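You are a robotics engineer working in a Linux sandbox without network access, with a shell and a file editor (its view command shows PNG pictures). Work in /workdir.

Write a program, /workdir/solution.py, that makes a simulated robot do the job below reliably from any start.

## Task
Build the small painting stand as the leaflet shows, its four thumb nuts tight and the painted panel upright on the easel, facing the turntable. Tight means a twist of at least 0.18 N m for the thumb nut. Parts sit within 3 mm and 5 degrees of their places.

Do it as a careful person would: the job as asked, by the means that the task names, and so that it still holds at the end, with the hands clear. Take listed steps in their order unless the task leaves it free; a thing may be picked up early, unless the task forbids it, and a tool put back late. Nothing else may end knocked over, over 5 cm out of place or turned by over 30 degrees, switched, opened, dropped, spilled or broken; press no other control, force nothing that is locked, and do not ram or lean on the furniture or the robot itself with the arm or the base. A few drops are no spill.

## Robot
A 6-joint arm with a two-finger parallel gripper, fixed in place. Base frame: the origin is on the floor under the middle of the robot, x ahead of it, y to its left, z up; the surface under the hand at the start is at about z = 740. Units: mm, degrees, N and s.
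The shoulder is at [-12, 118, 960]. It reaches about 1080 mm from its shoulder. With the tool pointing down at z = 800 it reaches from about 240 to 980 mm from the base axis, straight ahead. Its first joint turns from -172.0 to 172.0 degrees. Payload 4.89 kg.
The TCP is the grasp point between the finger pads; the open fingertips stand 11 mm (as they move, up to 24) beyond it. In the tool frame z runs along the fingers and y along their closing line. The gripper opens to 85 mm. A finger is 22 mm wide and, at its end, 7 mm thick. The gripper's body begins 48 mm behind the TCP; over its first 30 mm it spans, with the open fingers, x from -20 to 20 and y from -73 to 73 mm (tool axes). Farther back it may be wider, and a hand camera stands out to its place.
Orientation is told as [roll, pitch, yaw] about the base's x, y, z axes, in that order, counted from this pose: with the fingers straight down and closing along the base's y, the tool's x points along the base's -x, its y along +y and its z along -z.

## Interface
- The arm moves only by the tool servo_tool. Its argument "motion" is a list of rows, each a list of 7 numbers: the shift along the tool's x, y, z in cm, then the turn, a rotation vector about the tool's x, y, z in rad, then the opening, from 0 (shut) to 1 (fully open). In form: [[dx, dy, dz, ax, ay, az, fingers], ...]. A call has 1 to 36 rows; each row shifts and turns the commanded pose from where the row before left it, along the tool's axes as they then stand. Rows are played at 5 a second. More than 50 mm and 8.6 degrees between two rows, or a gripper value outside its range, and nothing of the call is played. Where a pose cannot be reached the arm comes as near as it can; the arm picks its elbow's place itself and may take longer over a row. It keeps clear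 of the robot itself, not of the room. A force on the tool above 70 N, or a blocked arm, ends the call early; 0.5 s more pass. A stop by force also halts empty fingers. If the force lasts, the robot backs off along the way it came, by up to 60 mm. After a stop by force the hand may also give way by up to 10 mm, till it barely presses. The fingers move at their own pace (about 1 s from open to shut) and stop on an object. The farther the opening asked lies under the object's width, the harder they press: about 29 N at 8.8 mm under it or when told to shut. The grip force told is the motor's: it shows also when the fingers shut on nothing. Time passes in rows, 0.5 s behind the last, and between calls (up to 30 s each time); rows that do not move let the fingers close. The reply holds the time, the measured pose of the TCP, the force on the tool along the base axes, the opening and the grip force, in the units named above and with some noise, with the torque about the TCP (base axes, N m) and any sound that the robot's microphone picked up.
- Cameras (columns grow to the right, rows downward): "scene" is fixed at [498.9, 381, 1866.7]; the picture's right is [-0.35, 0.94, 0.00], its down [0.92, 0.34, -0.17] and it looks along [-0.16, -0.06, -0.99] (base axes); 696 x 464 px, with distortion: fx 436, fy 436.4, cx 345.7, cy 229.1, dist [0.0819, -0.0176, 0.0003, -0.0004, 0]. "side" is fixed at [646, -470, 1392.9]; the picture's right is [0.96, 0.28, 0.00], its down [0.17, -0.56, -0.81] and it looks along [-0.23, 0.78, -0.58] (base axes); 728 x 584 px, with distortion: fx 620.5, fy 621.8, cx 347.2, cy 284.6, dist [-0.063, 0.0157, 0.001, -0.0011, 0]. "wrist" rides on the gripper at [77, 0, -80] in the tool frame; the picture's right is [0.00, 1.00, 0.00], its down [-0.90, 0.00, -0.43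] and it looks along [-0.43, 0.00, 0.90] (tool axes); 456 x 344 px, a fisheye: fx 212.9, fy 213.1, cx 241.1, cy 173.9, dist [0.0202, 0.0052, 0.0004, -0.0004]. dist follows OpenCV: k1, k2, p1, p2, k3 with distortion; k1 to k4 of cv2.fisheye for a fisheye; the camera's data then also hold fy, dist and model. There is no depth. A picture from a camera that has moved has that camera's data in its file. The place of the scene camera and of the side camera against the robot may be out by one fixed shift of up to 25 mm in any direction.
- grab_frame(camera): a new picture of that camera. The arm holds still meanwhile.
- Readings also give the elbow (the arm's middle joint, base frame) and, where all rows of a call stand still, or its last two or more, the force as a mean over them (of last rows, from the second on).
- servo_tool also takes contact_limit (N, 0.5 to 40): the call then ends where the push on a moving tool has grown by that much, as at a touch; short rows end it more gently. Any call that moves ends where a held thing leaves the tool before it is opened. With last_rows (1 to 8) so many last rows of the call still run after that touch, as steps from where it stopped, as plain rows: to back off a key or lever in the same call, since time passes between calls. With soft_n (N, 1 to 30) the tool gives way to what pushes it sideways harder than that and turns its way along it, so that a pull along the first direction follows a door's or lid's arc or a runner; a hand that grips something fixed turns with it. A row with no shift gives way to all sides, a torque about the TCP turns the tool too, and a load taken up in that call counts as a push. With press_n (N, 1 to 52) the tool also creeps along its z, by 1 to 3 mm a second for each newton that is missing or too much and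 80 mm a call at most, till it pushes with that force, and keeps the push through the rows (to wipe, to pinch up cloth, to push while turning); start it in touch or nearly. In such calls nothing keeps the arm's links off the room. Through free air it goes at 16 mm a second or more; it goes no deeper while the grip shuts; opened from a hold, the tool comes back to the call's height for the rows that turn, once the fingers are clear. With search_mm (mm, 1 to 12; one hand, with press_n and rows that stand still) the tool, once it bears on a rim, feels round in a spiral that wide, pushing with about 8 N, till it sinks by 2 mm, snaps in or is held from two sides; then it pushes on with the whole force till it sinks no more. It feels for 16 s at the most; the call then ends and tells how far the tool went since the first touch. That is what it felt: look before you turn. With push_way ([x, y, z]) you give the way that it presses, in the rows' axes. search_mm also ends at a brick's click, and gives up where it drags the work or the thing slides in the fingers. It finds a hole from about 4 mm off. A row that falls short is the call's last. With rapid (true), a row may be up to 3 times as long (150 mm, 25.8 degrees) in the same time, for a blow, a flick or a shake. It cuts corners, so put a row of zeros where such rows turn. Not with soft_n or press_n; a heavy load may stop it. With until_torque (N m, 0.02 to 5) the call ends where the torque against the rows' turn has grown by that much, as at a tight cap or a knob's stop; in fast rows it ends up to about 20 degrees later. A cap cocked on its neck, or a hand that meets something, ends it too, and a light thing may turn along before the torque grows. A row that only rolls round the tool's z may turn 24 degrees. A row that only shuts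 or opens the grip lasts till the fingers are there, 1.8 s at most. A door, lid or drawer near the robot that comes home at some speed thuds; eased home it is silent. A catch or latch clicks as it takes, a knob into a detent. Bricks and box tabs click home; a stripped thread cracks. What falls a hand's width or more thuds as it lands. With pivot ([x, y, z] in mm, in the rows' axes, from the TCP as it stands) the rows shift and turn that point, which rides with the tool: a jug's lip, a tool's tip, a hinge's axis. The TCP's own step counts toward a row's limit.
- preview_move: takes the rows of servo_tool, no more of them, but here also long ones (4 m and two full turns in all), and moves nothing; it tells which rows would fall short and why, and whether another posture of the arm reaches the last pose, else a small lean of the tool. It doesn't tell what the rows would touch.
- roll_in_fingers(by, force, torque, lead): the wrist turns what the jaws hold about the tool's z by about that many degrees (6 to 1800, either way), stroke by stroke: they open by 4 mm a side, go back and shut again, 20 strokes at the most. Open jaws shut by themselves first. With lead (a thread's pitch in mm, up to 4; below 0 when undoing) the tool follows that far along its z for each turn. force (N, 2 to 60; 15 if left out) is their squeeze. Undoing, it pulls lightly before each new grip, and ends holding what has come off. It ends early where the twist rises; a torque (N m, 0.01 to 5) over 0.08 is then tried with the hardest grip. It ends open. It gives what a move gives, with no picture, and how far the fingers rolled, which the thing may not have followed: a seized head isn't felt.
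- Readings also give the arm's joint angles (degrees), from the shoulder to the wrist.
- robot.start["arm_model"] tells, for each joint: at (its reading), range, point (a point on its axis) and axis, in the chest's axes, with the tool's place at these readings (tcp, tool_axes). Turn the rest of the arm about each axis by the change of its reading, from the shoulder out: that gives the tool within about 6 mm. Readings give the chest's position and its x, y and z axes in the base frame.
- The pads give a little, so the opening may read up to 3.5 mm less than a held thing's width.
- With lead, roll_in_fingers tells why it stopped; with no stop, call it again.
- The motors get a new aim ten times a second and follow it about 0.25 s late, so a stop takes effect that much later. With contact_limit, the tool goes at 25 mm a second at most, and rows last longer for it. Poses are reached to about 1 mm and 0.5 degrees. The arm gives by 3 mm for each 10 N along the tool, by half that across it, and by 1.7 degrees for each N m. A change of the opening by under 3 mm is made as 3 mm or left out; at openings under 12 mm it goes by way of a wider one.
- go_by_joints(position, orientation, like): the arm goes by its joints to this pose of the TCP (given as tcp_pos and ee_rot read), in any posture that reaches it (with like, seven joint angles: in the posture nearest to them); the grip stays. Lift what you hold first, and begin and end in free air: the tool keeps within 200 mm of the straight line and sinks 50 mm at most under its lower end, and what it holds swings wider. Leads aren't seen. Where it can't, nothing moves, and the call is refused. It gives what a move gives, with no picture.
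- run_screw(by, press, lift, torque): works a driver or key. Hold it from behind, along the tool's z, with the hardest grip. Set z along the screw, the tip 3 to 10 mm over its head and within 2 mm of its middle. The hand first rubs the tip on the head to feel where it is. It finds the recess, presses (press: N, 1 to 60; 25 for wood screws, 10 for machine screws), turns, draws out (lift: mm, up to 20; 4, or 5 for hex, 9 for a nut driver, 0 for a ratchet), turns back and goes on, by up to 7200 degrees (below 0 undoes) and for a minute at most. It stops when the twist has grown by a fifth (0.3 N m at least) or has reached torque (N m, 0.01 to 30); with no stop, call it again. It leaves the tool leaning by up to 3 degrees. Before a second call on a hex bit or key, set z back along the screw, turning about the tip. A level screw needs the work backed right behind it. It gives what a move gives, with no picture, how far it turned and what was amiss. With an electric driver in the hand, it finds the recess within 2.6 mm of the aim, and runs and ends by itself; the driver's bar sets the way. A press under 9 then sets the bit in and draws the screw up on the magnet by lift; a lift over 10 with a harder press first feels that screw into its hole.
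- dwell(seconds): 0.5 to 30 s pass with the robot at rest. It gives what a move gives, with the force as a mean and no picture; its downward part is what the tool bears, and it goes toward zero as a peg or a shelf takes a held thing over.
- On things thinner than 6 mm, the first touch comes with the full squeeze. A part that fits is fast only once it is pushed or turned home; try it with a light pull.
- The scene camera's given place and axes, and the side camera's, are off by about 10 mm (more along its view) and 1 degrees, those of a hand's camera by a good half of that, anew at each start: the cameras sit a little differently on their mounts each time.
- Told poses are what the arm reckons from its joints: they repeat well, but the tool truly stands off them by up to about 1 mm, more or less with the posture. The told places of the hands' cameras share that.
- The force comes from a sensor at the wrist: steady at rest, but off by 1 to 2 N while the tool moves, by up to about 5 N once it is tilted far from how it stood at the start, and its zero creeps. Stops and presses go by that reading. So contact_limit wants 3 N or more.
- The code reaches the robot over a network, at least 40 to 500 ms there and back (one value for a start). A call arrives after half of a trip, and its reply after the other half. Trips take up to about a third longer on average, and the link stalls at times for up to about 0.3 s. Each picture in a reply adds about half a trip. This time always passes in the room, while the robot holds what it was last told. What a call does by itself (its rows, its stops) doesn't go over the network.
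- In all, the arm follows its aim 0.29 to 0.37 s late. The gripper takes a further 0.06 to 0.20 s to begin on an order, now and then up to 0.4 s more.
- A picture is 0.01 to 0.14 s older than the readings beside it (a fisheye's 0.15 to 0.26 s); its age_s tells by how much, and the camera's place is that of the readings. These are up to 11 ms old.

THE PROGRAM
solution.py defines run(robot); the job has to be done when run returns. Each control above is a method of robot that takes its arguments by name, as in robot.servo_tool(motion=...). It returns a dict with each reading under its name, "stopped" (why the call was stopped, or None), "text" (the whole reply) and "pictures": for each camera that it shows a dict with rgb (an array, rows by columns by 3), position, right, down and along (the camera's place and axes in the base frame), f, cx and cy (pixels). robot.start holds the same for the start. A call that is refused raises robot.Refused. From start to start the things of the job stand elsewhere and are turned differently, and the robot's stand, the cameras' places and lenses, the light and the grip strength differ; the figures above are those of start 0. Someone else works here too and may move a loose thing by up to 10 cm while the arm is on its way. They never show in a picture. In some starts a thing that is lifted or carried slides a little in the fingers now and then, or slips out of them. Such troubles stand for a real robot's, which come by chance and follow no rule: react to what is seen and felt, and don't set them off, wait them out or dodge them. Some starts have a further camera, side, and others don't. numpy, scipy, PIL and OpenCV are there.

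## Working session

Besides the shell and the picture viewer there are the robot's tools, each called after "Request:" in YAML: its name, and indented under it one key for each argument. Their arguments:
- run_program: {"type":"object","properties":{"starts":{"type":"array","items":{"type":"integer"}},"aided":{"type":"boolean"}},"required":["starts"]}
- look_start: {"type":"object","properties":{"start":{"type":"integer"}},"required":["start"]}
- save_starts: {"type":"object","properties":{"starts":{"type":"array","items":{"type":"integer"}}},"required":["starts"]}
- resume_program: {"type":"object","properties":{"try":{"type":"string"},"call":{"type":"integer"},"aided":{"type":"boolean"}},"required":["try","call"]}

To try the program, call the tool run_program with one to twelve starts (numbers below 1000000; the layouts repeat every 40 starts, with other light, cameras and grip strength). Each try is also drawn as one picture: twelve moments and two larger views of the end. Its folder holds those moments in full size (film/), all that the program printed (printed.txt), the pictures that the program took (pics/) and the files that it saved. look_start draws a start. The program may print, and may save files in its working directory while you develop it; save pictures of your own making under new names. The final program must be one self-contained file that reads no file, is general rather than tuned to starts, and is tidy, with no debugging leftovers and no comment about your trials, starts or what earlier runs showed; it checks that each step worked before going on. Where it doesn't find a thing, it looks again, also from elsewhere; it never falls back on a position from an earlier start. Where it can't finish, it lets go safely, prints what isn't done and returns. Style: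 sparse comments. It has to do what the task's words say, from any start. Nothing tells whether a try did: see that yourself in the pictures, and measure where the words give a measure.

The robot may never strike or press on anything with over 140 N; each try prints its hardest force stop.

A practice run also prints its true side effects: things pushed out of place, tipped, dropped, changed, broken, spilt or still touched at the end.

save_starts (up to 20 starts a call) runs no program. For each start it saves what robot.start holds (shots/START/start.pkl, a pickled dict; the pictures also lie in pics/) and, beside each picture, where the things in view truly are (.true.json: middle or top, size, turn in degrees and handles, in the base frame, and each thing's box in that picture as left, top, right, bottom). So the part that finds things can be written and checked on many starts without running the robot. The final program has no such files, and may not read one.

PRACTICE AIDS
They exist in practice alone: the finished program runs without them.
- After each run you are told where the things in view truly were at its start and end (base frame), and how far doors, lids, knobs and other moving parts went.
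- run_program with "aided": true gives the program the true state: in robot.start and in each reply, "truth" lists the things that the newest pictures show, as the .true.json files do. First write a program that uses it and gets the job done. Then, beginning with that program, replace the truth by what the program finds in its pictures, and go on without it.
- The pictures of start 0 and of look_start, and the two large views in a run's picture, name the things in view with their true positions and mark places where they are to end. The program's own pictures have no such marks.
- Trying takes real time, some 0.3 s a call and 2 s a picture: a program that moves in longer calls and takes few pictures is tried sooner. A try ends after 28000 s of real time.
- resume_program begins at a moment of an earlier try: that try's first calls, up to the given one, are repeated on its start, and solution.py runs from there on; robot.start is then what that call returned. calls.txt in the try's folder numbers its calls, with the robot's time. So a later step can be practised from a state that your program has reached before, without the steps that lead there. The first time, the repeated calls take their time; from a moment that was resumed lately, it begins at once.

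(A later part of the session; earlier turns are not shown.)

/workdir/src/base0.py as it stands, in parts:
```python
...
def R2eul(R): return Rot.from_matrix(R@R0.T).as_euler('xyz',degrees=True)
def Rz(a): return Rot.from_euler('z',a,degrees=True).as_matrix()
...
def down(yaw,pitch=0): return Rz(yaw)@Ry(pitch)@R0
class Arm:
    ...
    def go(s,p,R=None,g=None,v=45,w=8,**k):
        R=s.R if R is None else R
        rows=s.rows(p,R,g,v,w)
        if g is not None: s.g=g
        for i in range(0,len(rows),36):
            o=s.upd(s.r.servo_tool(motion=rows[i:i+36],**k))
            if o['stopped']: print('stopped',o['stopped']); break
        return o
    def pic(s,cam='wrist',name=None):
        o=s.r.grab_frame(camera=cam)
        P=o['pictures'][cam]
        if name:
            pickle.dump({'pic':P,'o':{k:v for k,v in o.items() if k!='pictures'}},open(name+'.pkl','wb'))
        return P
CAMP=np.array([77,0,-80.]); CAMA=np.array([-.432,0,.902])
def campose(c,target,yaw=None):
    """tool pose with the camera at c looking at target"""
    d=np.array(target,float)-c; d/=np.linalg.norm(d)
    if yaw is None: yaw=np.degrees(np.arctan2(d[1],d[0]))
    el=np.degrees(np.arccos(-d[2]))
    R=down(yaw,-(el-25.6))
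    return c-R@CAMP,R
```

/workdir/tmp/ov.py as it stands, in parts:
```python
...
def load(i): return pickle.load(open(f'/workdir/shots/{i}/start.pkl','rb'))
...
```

View /workdir/runs/003_start0/film.png

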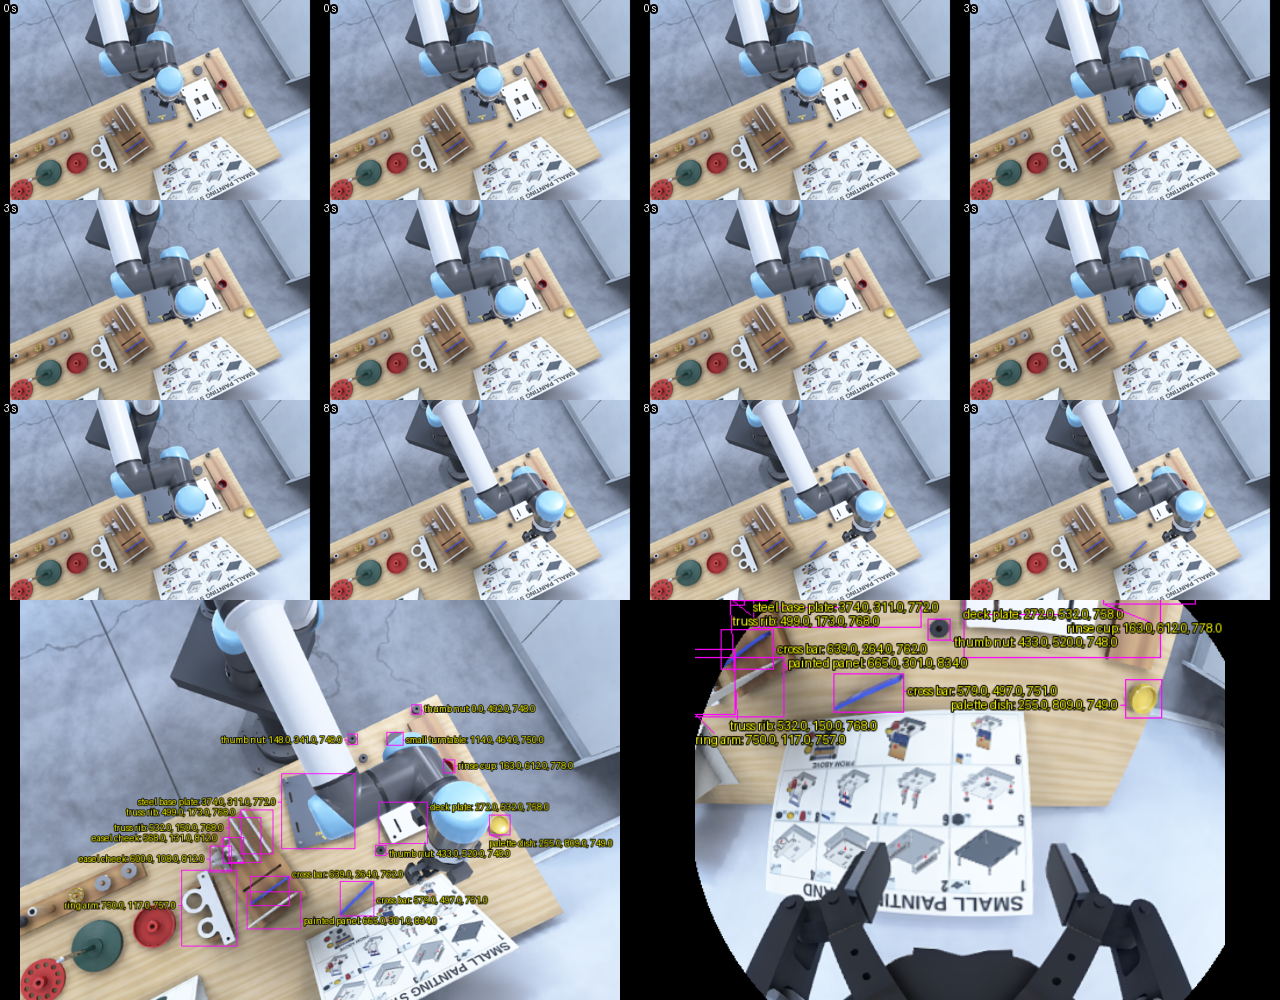

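```bash
cd /workdir; cat > src/cam0.py <<'E'
class Cam:
    def __init__(s,P):
        s.img=P.get('rgb'); s.c=np.array(P['position'],float)
        M=np.array([P['right'],P['down'],P['along']],float)
        u,_,v=np.linalg.svd(M); s.M=u@v
        s.f=np.array([P['f'],P.get('fy',P['f'])]); s.pp=np.array([P['cx'],P['cy']])
        s.d=np.array(P.get('dist',[0]*5),float); s.fish=P.get('model')=='fisheye'
    def proj(s,X):
        q=(np.asarray(X,float)-s.c)@s.M.T; d=s.d
        if s.fish:
            r=np.hypot(q[...,0],q[...,1])+1e-9; t=np.arctan2(r,q[...,2]); t2=t*t
            k=t*(1+t2*(d[0]+t2*(d[1]+t2*(d[2]+t2*d[3]))))/r
            return q[...,:2]*k[...,None]*s.f+s.pp
        x=q[...,0]/q[...,2]; y=q[...,1]/q[...,2]; r2=x*x+y*y
        k=1+r2*(d[0]+r2*(d[1]+r2*d[4]))
        return np.stack([x*k+2*d[2]*x*y+d[3]*(r2+2*x*x),y*k+d[2]*(r2+2*y*y)+2*d[3]*x*y],-1)*s.f+s.pp
    def ray(s,uv):
        m=(np.asarray(uv,float)-s.pp)/s.f; d=s.d
        if s.fish:
            r=np.hypot(m[...,0],m[...,1])+1e-9; t=r.copy()
            for _ in range(8):
                t2=t*t; t=r/(1+t2*(d[0]+t2*(d[1]+t2*(d[2]+t2*d[3]))))
            q=np.concatenate([m*(np.sin(t)/r)[...,None],np.cos(t)[...,None]],-1)
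        else:
            x,y=m[...,0].copy(),m[...,1].copy()
            for _ in range(8):
                r2=x*x+y*y; k=1+r2*(d[0]+r2*(d[1]+r2*d[4]))
                x,y=(m[...,0]-2*d[2]*x*y-d[3]*(r2+2*x*x))/k,(m[...,1]-d[2]*(r2+2*y*y)-2*d[3]*x*y)/k
            q=np.stack([x,y,np.ones_like(x)],-1); q/=np.linalg.norm(q,axis=-1,keepdims=True)
        return q@s.M
    def at(s,uv,z):
        r=s.ray(uv); return s.c+r*((z-s.c[2])/r[...,2])[...,None]
    def warp(s,o,ex,ey,nx,ny,interp=cv2.INTER_CUBIC):
        j,i=np.meshgrid(np.arange(nx),np.arange(ny))
        X=np.asarray(o)+j[...,None]*np.asarray(ex)+i[...,None]*np.asarray(ey)
        uv=s.proj(X).astype(np.float32)
        return cv2.remap(s.img,uv[...,0],uv[...,1],interp)
def tri(cams,uvs):
    A=np.zeros((3,3)); b=np.zeros(3)
    for c,u in zip(cams,uvs):
        r=c.ray(np.array(u,float)); P=np.eye(3)-np.outer(r,r); A+=P; b+=P@c.c
    return np.linalg.solve(A,b)
E
cat src/base0.py src/cam0.py > tmp/lib0.py
cd tmp; python3 -c "
from lib0 import *
s=pickle.load(open('../shots/0/start.pkl','rb'))
S=Cam(s['pictures']['scene']);D=Cam(s['pictures']['side'])
print(tri([S,D],[(579,401),(478.3,77.3)]), tri([S,D],[(490,317),(409.3,209)]), tri([S,D],[(331,394),(546,312.3)]))
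"
```

```text
[ 525.58764213  843.65213877 1000.73145279] [415.85996626 735.8855334  730.12413194] [723.41970645 421.59587487 741.1295614 ]
```

```bash
cd /workdir; cat src/base0.py > solution.py; cat >> solution.py <<'E'
def run(robot):
    a=Arm(robot)
    a.go([420,480,1080],down(45,-20))
    O=np.array([416,736,738.]); eu=np.array([723-416,422-736,0.]); eu/=np.linalg.norm(eu)
    ev=np.array([110,108,263.]); ev/=np.linalg.norm(ev); n=np.cross(eu,ev)
    print(n)
    k=0
    for v,us in ((225,(55,165,275,375)),(135,(365,275,165,55)),(50,(55,165,275,330))):
        for u in us:
            t=O+eu*u+ev*v
            p,R=campose(t+n*140,t)
            a.go(p,R,v=30); a.r.dwell(seconds=0.5)
            a.pic('wrist',f'l{k}'); k+=1
    a.go(a.p+[-30,30,200])
E
```

```text
(no output)
```

Request:
run_program:
  starts: [0]

```text
start 0: the program ran to its end; ended at 49 s after 38 calls; force stops 0; side effects: none; picture: runs/004_start0/film.png
truly, at the start (base frame, mm): steel base plate middle [374.0, 311.0, 772.0], turned 123.0 degrees; truss rib middle [499.0, 173.0, 768.0], turned -36.0 degrees; truss rib middle [532.0, 150.0, 768.0], turned -36.0 degrees; deck plate middle [272.0, 532.0, 758.0], turned -46.0 degrees; ring arm middle [750.0, 117.0, 757.0], turned -45.0 degrees; easel cheek middle [568.0, 131.0, 812.0], turned -36.0 degrees; easel cheek middle [600.0, 108.0, 812.0], turned -36.0 degrees; cross bar middle [579.0, 497.0, 751.0], turned -28.0 degrees; cross bar middle [639.0, 264.0, 762.0], turned -36.0 degrees; small turntable middle [114.0, 464.0, 750.0], turned 26.0 degrees; rinse cup middle [163.0, 612.0, 778.0], turned 38.0 degrees; palette dish middle [255.0, 809.0, 749.0], turned 57.0 degrees; painted panel middle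 [665.0, 301.0, 834.0], turned -36.0 degrees; thumb nut middle [0.0, 492.0, 748.0], turned 96.0 degrees; thumb nut middle [148.0, 341.0, 748.0], turned -49.0 degrees; thumb nut middle [433.0, 520.0, 748.0], turned -143.0 degrees
truly, at the end (base frame, mm): steel base plate middle [374.0, 311.0, 772.0], turned 123.0 degrees; truss rib middle [499.0, 173.0, 768.0], turned -36.0 degrees; truss rib middle [532.0, 150.0, 768.0], turned -36.0 degrees; deck plate middle [272.0, 532.0, 758.0], turned -46.0 degrees; ring arm middle [750.0, 117.0, 757.0], turned -45.0 degrees; easel cheek middle [568.0, 131.0, 812.0], turned -36.0 degrees; easel cheek middle [600.0, 108.0, 812.0], turned -36.0 degrees; cross bar middle [579.0, 497.0, 751.0], turned -28.0 degrees; cross bar middle [639.0, 264.0, 762.0], turned -36.0 degrees; small turntable middle [114.0, 464.0, 750.0], turned 26.0 degrees; rinse cup middle [163.0, 612.0, 778.0], turned 38.0 degrees; palette dish middle [255.0, 809.0, 749.0], turned 57.0 degrees; painted panel middle [665.0, 301.0, 834.0], turned -36.0 degrees; thumb nut middle [0.0, 492.0, 748.0], turned 96.0 degrees; thumb nut middle [148.0, 341.0, 748.0], turned -49.0 degrees; thumb nut middle [433.0, 520.0, 748.0], turned -143.0 degrees
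[-0.61687366 -0.6031217   0.50567774]
```

```bash
cd /workdir/tmp; python3 -c "
from lib0 import *
O=np.array([416,736,738.]); eu=np.array([723-416,422-736,0.]); eu/=np.linalg.norm(eu)
ev=np.array([110,108,263.]); ev/=np.linalg.norm(ev)
cells=[(55,225),(165,225),(275,225),(385,225),(385,135),(275,135),(165,135),(55,135),(55,50),(165,50),(275,50),(385,50)]
ims=[]
for k,(u,v) in enumerate(cells):
    c=Cam(pickle.load(open(f'../runs/004_start0/l{k}.pkl','rb'))['pic'])
    s=0.2
    ims.append(c.warp(O+eu*(u-65)+ev*(v+55),eu*s,-ev*s,650,550)[:,:,::-1])
o=[0,1,2,3,7,6,5,4,8,9,10,11]
for g in range(3):
    a=[ims[i] for i in o[g*4:g*4+4]]
    cv2.imwrite(f'lf{g}.png',np.vstack([np.hstack(a[:2]),np.hstack(a[2:])]))
"
```

```text
(no output)
```

View /workdir/tmp/lf0.png

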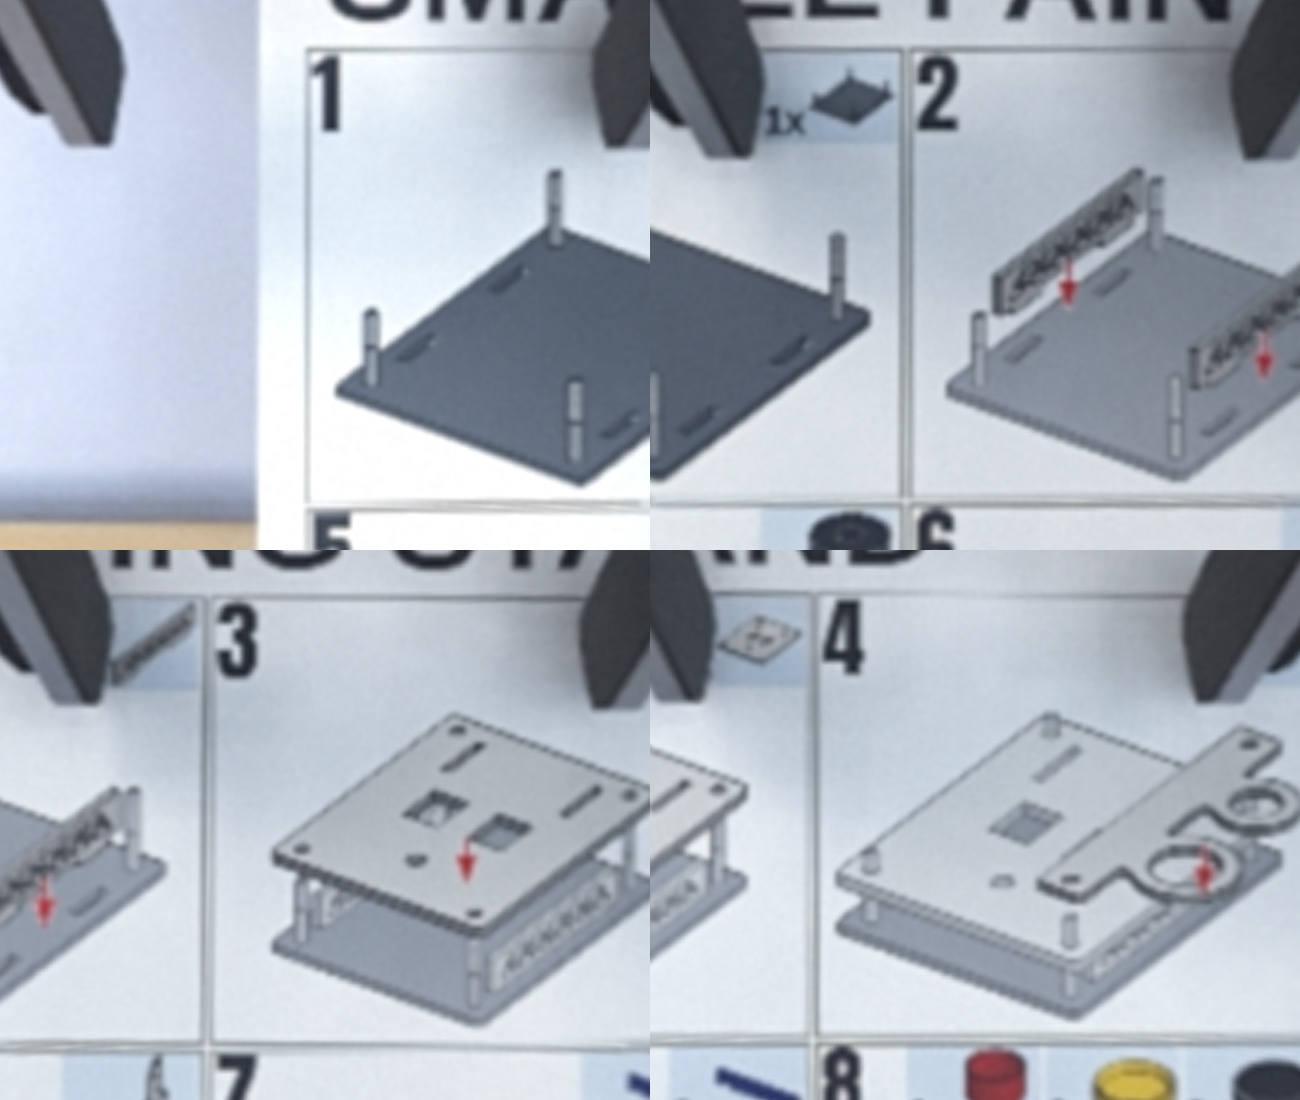

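View /workdir/tmp/lf1.png

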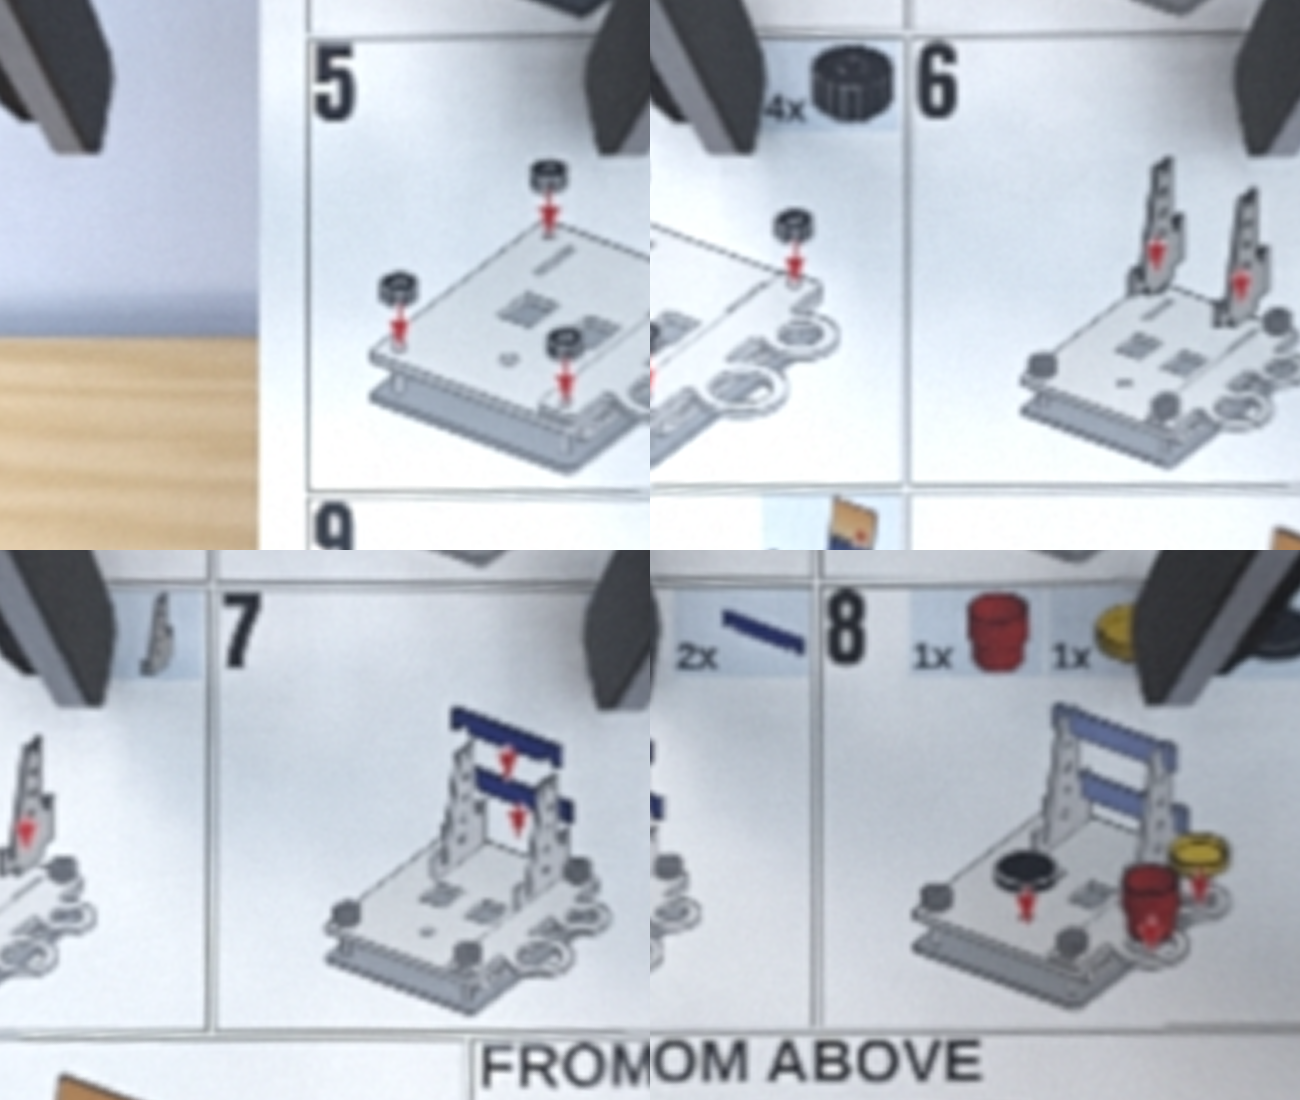

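View /workdir/tmp/lf2.png

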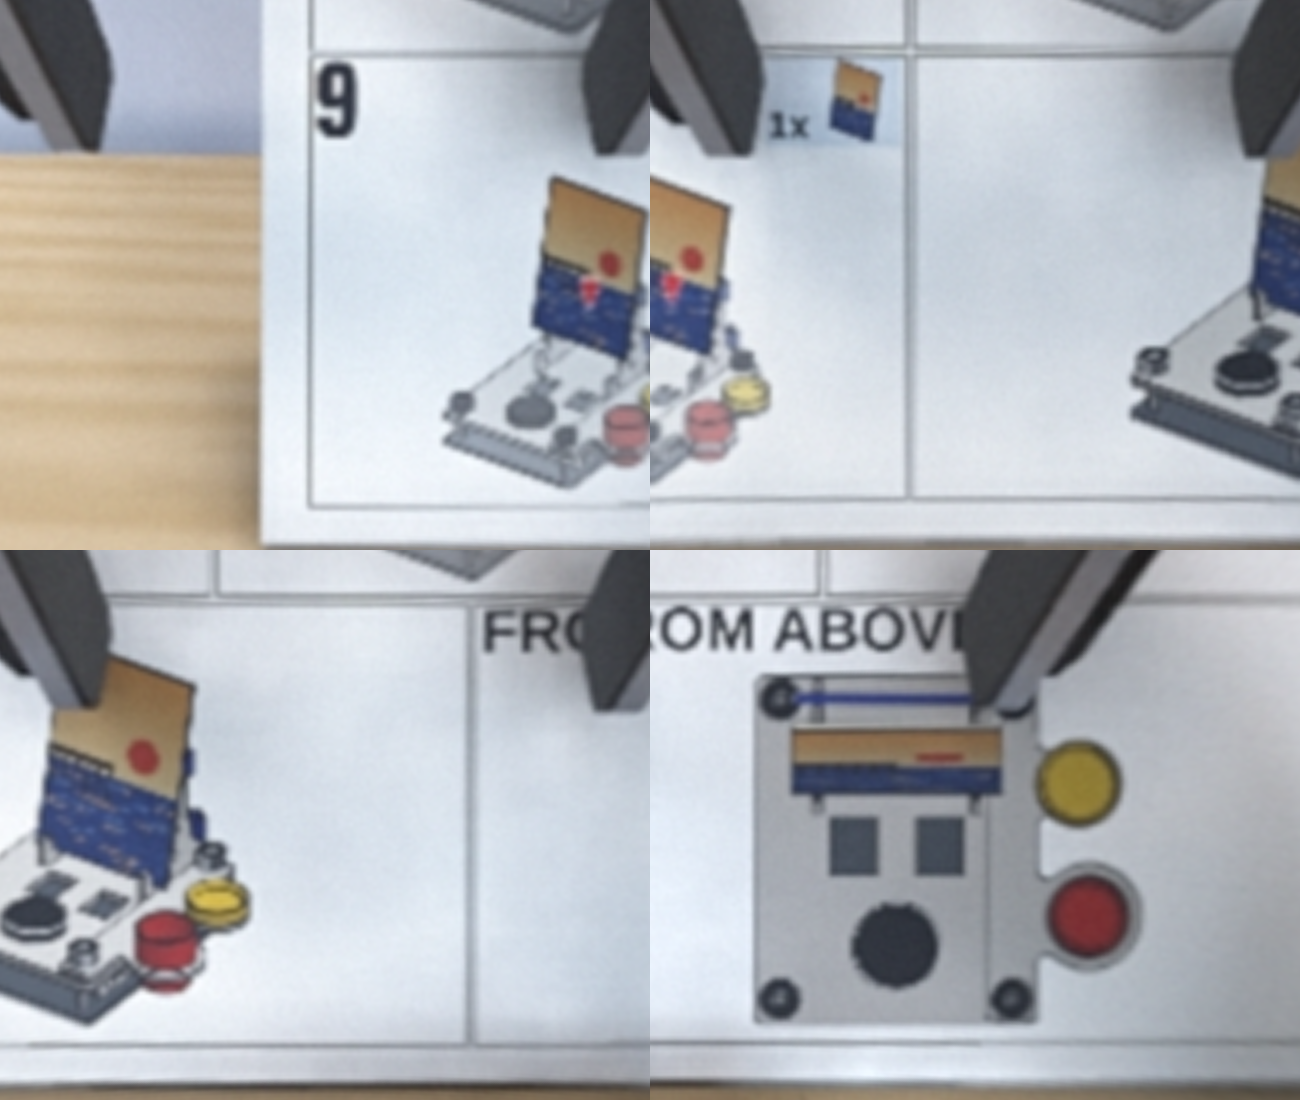

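```bash
cd /workdir; cat src/base0.py > solution.py; cat >> solution.py <<'E'
def run(robot):
    a=Arm(robot)
    k=[0]
    def view(t,yaw,el,d,name):
        t=np.array(t,float)
        dirv=np.array([np.cos(np.radians(yaw))*np.sin(np.radians(el)),np.sin(np.radians(yaw))*np.sin(np.radians(el)),-np.cos(np.radians(el))])
        R=down(yaw,-(el-25.6)); p=t-dirv*d-R@CAMP
        y0=R2eul(a.R)[2]
        if a.p[2]<1000 and (np.linalg.norm(p-a.p)>80 or abs(y0-yaw)>20):
            a.go([a.p[0],a.p[1],1000]); a.go([p[0],p[1],max(1000,p[2])],R)
        elif abs(y0-yaw)>20: a.go([p[0],p[1],max(1000,p[2])],R)
        a.go(p,R,v=30); a.r.dwell(seconds=0.5)
        a.pic('wrist',f'{name}{k[0]:02d}'); k[0]+=1
    for yaw in (33,123,33,-57):
        view([374,311,750],yaw,5,230,'base')
        view([374,311,750],yaw,30,230,'base')
    for yaw in (-46,44,134):
        view([272,532,762],yaw,0,170,'deck')
        view([272,532,762],yaw,35,190,'deck')
    view([272,532,762],44,55,220,'deck')
    view([114,464,750],90,45,150,'tt')
    view([114,464,750],90,0,150,'tt')
    view([163,612,780],90,50,150,'cup')
    view([163,612,780],90,0,170,'cup')
    view([255,809,750],70,50,150,'dish')
    view([255,809,750],70,0,150,'dish')
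    view([433,520,748],45,0,140,'nut')
    view([433,520,748],45,40,150,'nut')
    view([579,497,751],62,40,150,'bar')
    view([750,117,760],-45,0,200,'ring')
    view([750,117,760],45,0,200,'ring')
    view([750,117,760],45,35,190,'ring')
    view([550,140,790],-36,0,260,'rack')
    view([550,140,790],54,0,260,'rack')
    view([520,160,790],-36,50,210,'rack')
    view([600,108,812],144,55,200,'rack')
    view([600,230,790],54,30,270,'rack')
    a.go([a.p[0],a.p[1],1050])
E
```

```text
(no output)
```

Request:
run_program:
  starts: [0]

```text
start 0: the program ran to its end; ended at 219 s after 136 calls; force stops 0; side effects: none; picture: runs/005_start0/film.png
truly, at the start (base frame, mm): steel base plate middle [374.0, 311.0, 772.0], turned 123.0 degrees; truss rib middle [499.0, 173.0, 768.0], turned -36.0 degrees; truss rib middle [532.0, 150.0, 768.0], turned -36.0 degrees; deck plate middle [272.0, 532.0, 758.0], turned -46.0 degrees; ring arm middle [750.0, 117.0, 757.0], turned -45.0 degrees; easel cheek middle [568.0, 131.0, 812.0], turned -36.0 degrees; easel cheek middle [600.0, 108.0, 812.0], turned -36.0 degrees; cross bar middle [579.0, 497.0, 751.0], turned -28.0 degrees; cross bar middle [639.0, 264.0, 762.0], turned -36.0 degrees; small turntable middle [114.0, 464.0, 750.0], turned 26.0 degrees; rinse cup middle [163.0, 612.0, 778.0], turned 38.0 degrees; palette dish middle [255.0, 809.0, 749.0], turned 57.0 degrees; painted panel middle [665.0, 301.0, 834.0], turned -36.0 degrees; thumb nut middle [0.0, 492.0, 748.0], turned 96.0 degrees; thumb nut middle [148.0, 341.0, 748.0], turned -49.0 degrees; thumb nut middle [433.0, 520.0, 748.0], turned -143.0 degrees
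truly, at the end (base frame, mm): steel base plate middle [374.0, 311.0, 772.0], turned 123.0 degrees; truss rib middle [499.0, 173.0, 768.0], turned -36.0 degrees; truss rib middle [532.0, 150.0, 768.0], turned -36.0 degrees; deck plate middle [272.0, 532.0, 758.0], turned -46.0 degrees; ring arm middle [750.0, 117.0, 757.0], turned -45.0 degrees; easel cheek middle [568.0, 131.0, 812.0], turned -36.0 degrees; easel cheek middle [600.0, 108.0, 812.0], turned -36.0 degrees; cross bar middle [579.0, 497.0, 751.0], turned -28.0 degrees; cross bar middle [639.0, 264.0, 762.0], turned -36.0 degrees; small turntable middle [114.0, 464.0, 750.0], turned 26.0 degrees; rinse cup middle [163.0, 612.0, 778.0], turned 38.0 degrees; palette dish middle [255.0, 809.0, 749.0], turned 57.0 degrees; painted panel middle [665.0, 301.0, 834.0], turned -36.0 degrees; thumb nut middle [0.0, 492.0, 748.0], turned 96.0 degrees; thumb nut middle [148.0, 341.0, 748.0], turned -49.0 degrees; thumb nut middle [433.0, 520.0, 748.0], turned -143.0 degrees
```

```bash
cd /workdir/tmp; python3 -c "
from lib0 import *
import glob
fs=sorted(glob.glob('../runs/005_start0/*.pkl'),key=lambda f:f[-6:])
ims=[]
for f in fs:
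    im=pickle.load(open(f,'rb'))['pic']['rgb'][:,:,::-1].copy(); cv2.putText(im,f.split('/')[-1][:-4],(5,20),0,.7,(0,0,255),2); ims.append(im)
print(len(ims))
while len(ims)%16: ims.append(ims[0]*0)
for g in range(len(ims)//16):
    cv2.imwrite(f'm{g}.png',np.vstack([np.hstack(ims[g*16+r*4:g*16+r*4+4]) for r in range(4)]))
"
```

```text
32
```

View /workdir/tmp/m0.png

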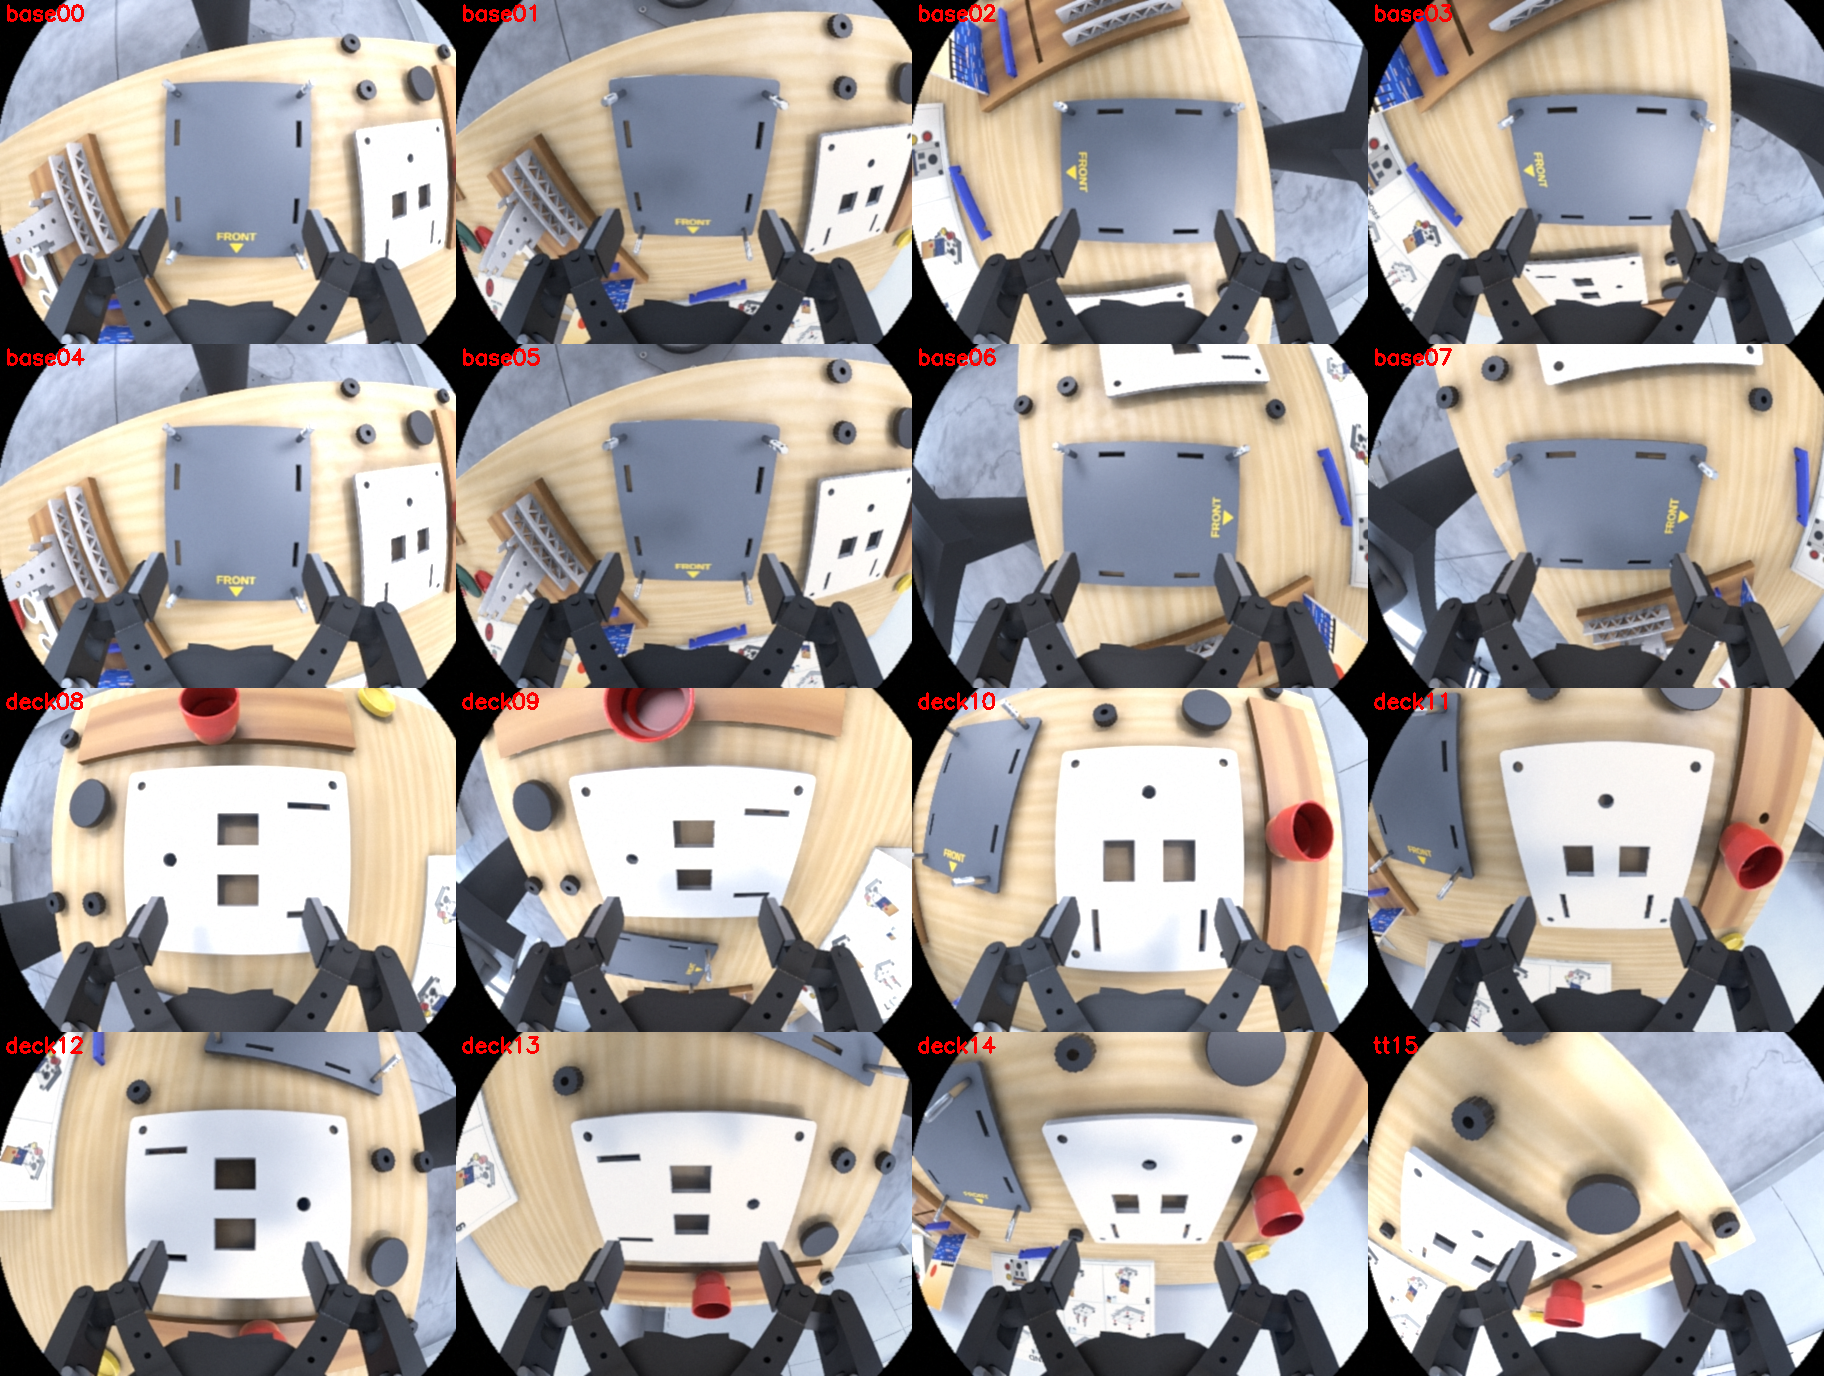

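View /workdir/tmp/m1.png

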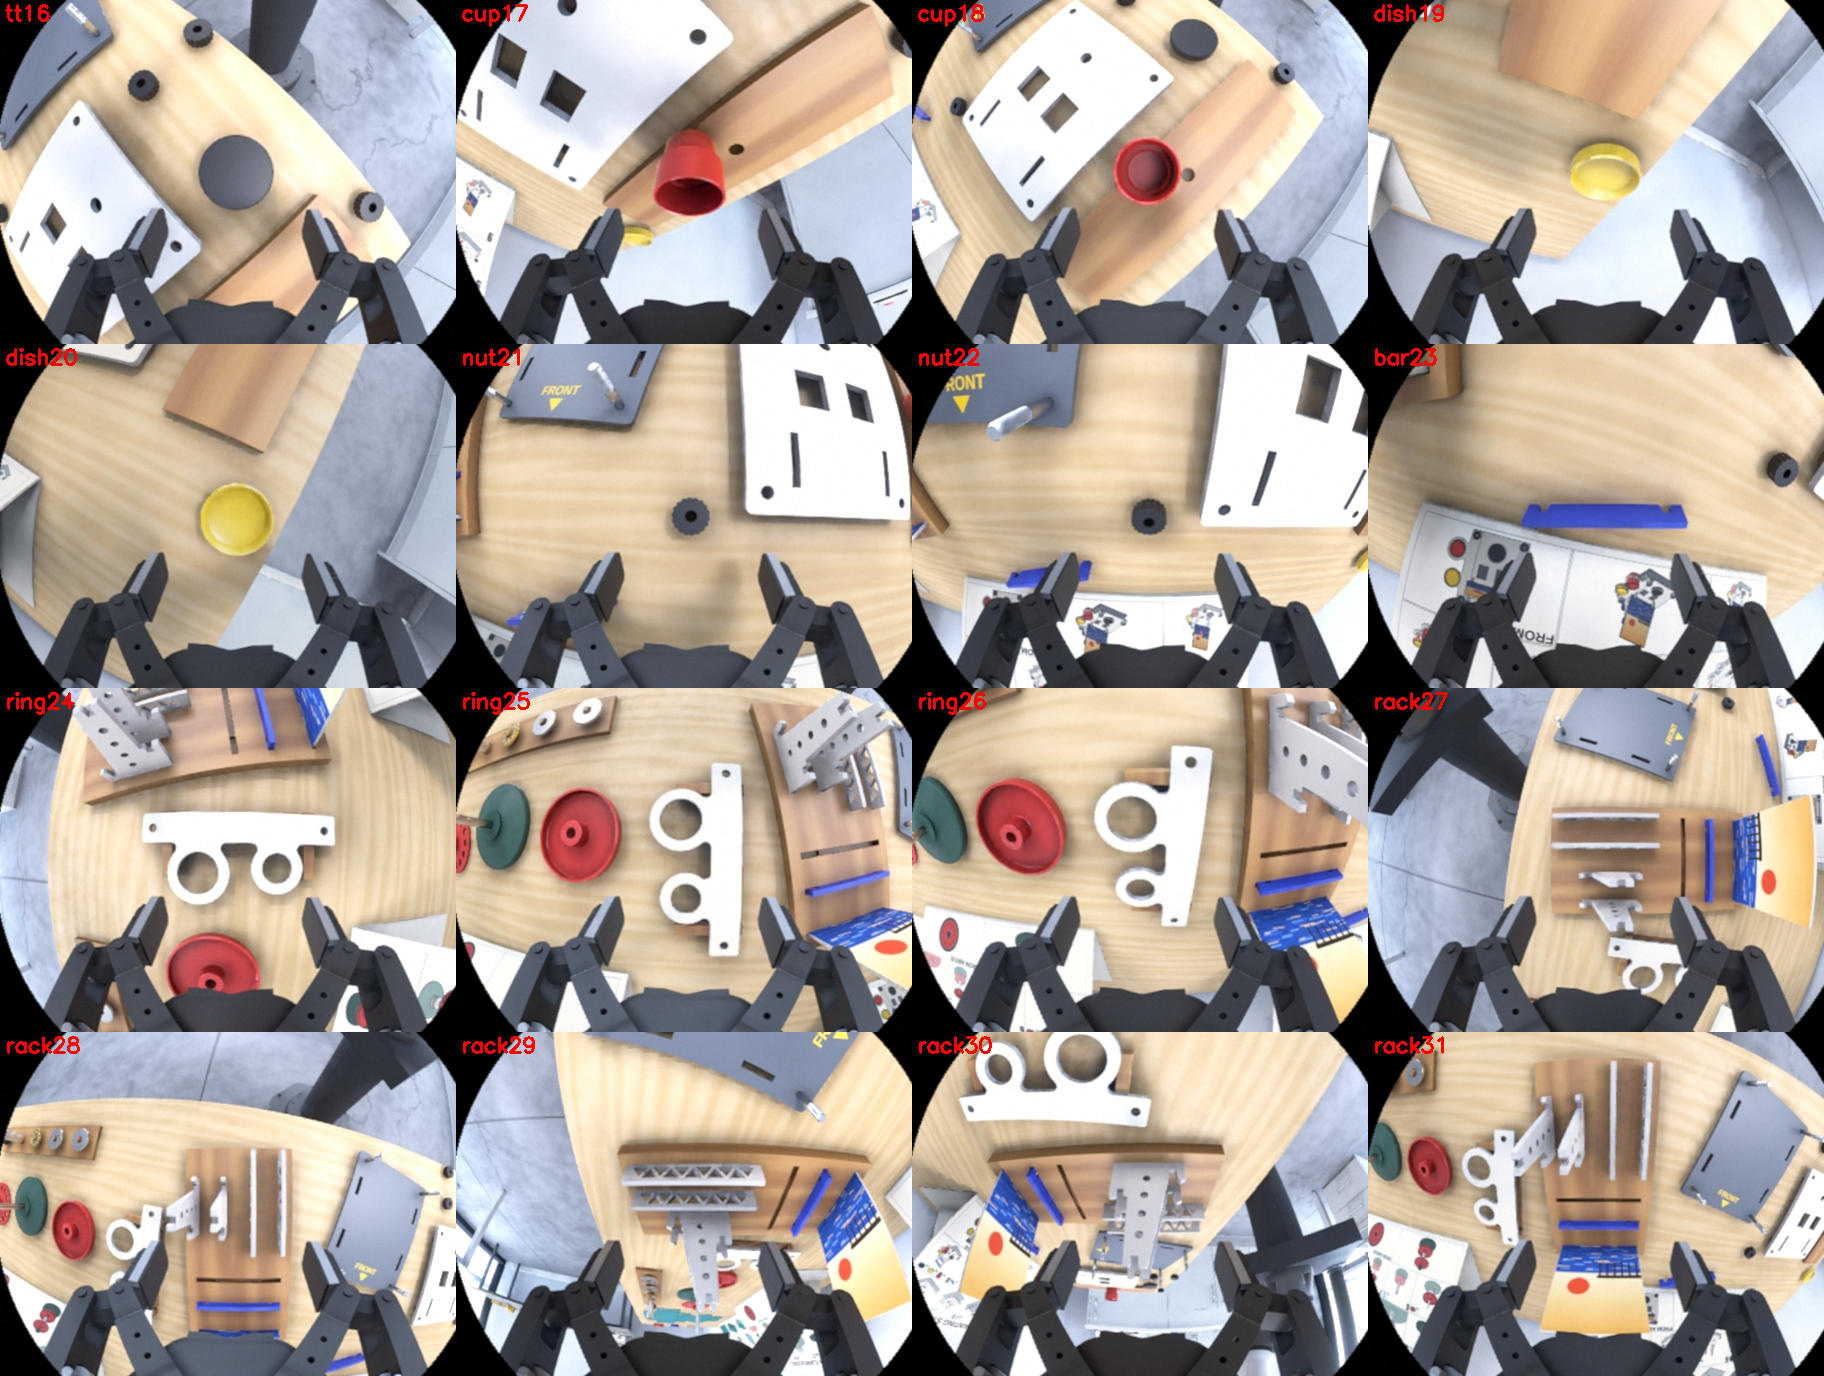

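```bash
cd /workdir/tmp; cat > rect.py <<'E'
from lib0 import *
import glob
def L(n,run='005_start0'): return Cam(pickle.load(open(glob.glob(f'../runs/{run}/*{n:02d}.pkl')[0],'rb'))['pic'])
def rect(c,o,ex,ey,x0,x1,y0,y1,s=0.3,grid=10):
    o=np.array(o,float);ex=np.array(ex,float);ey=np.array(ey,float)
    im=c.warp(o+ex*x0+ey*y1,ex*s,-ey*s,int((x1-x0)/s),int((y1-y0)/s))[:,:,::-1].copy()
    if grid:
        for x in range(int(np.ceil(x0/grid))*grid,int(x1),grid):
            for y in range(int(np.ceil(y0/grid))*grid,int(y1),grid):
                cv2.circle(im,(int(round((x-x0)/s)),int(round((y1-y)/s))),2 if x%50==0 and y%50==0 else 1,(0,0,255) if x and y else (0,200,0),-1)
    return im
if __name__=='__main__':
    R=Rz(123); a=rect(L(0),[374,311,746],R[:,0],R[:,1],-110,110,-120,120,.35)
    R=Rz(-46); b=rect(L(10),[272,532,762],R[:,0],R[:,1],-110,110,-120,120,.35)
    R=Rz(-45); c=rect(L(25),[750,117,760],R[:,0],R[:,1],-60,60,-120,120,.35)
    cv2.imwrite('a.png',np.hstack([a,b,c]))
E
python3 rect.py
```

```text
(no output)
```

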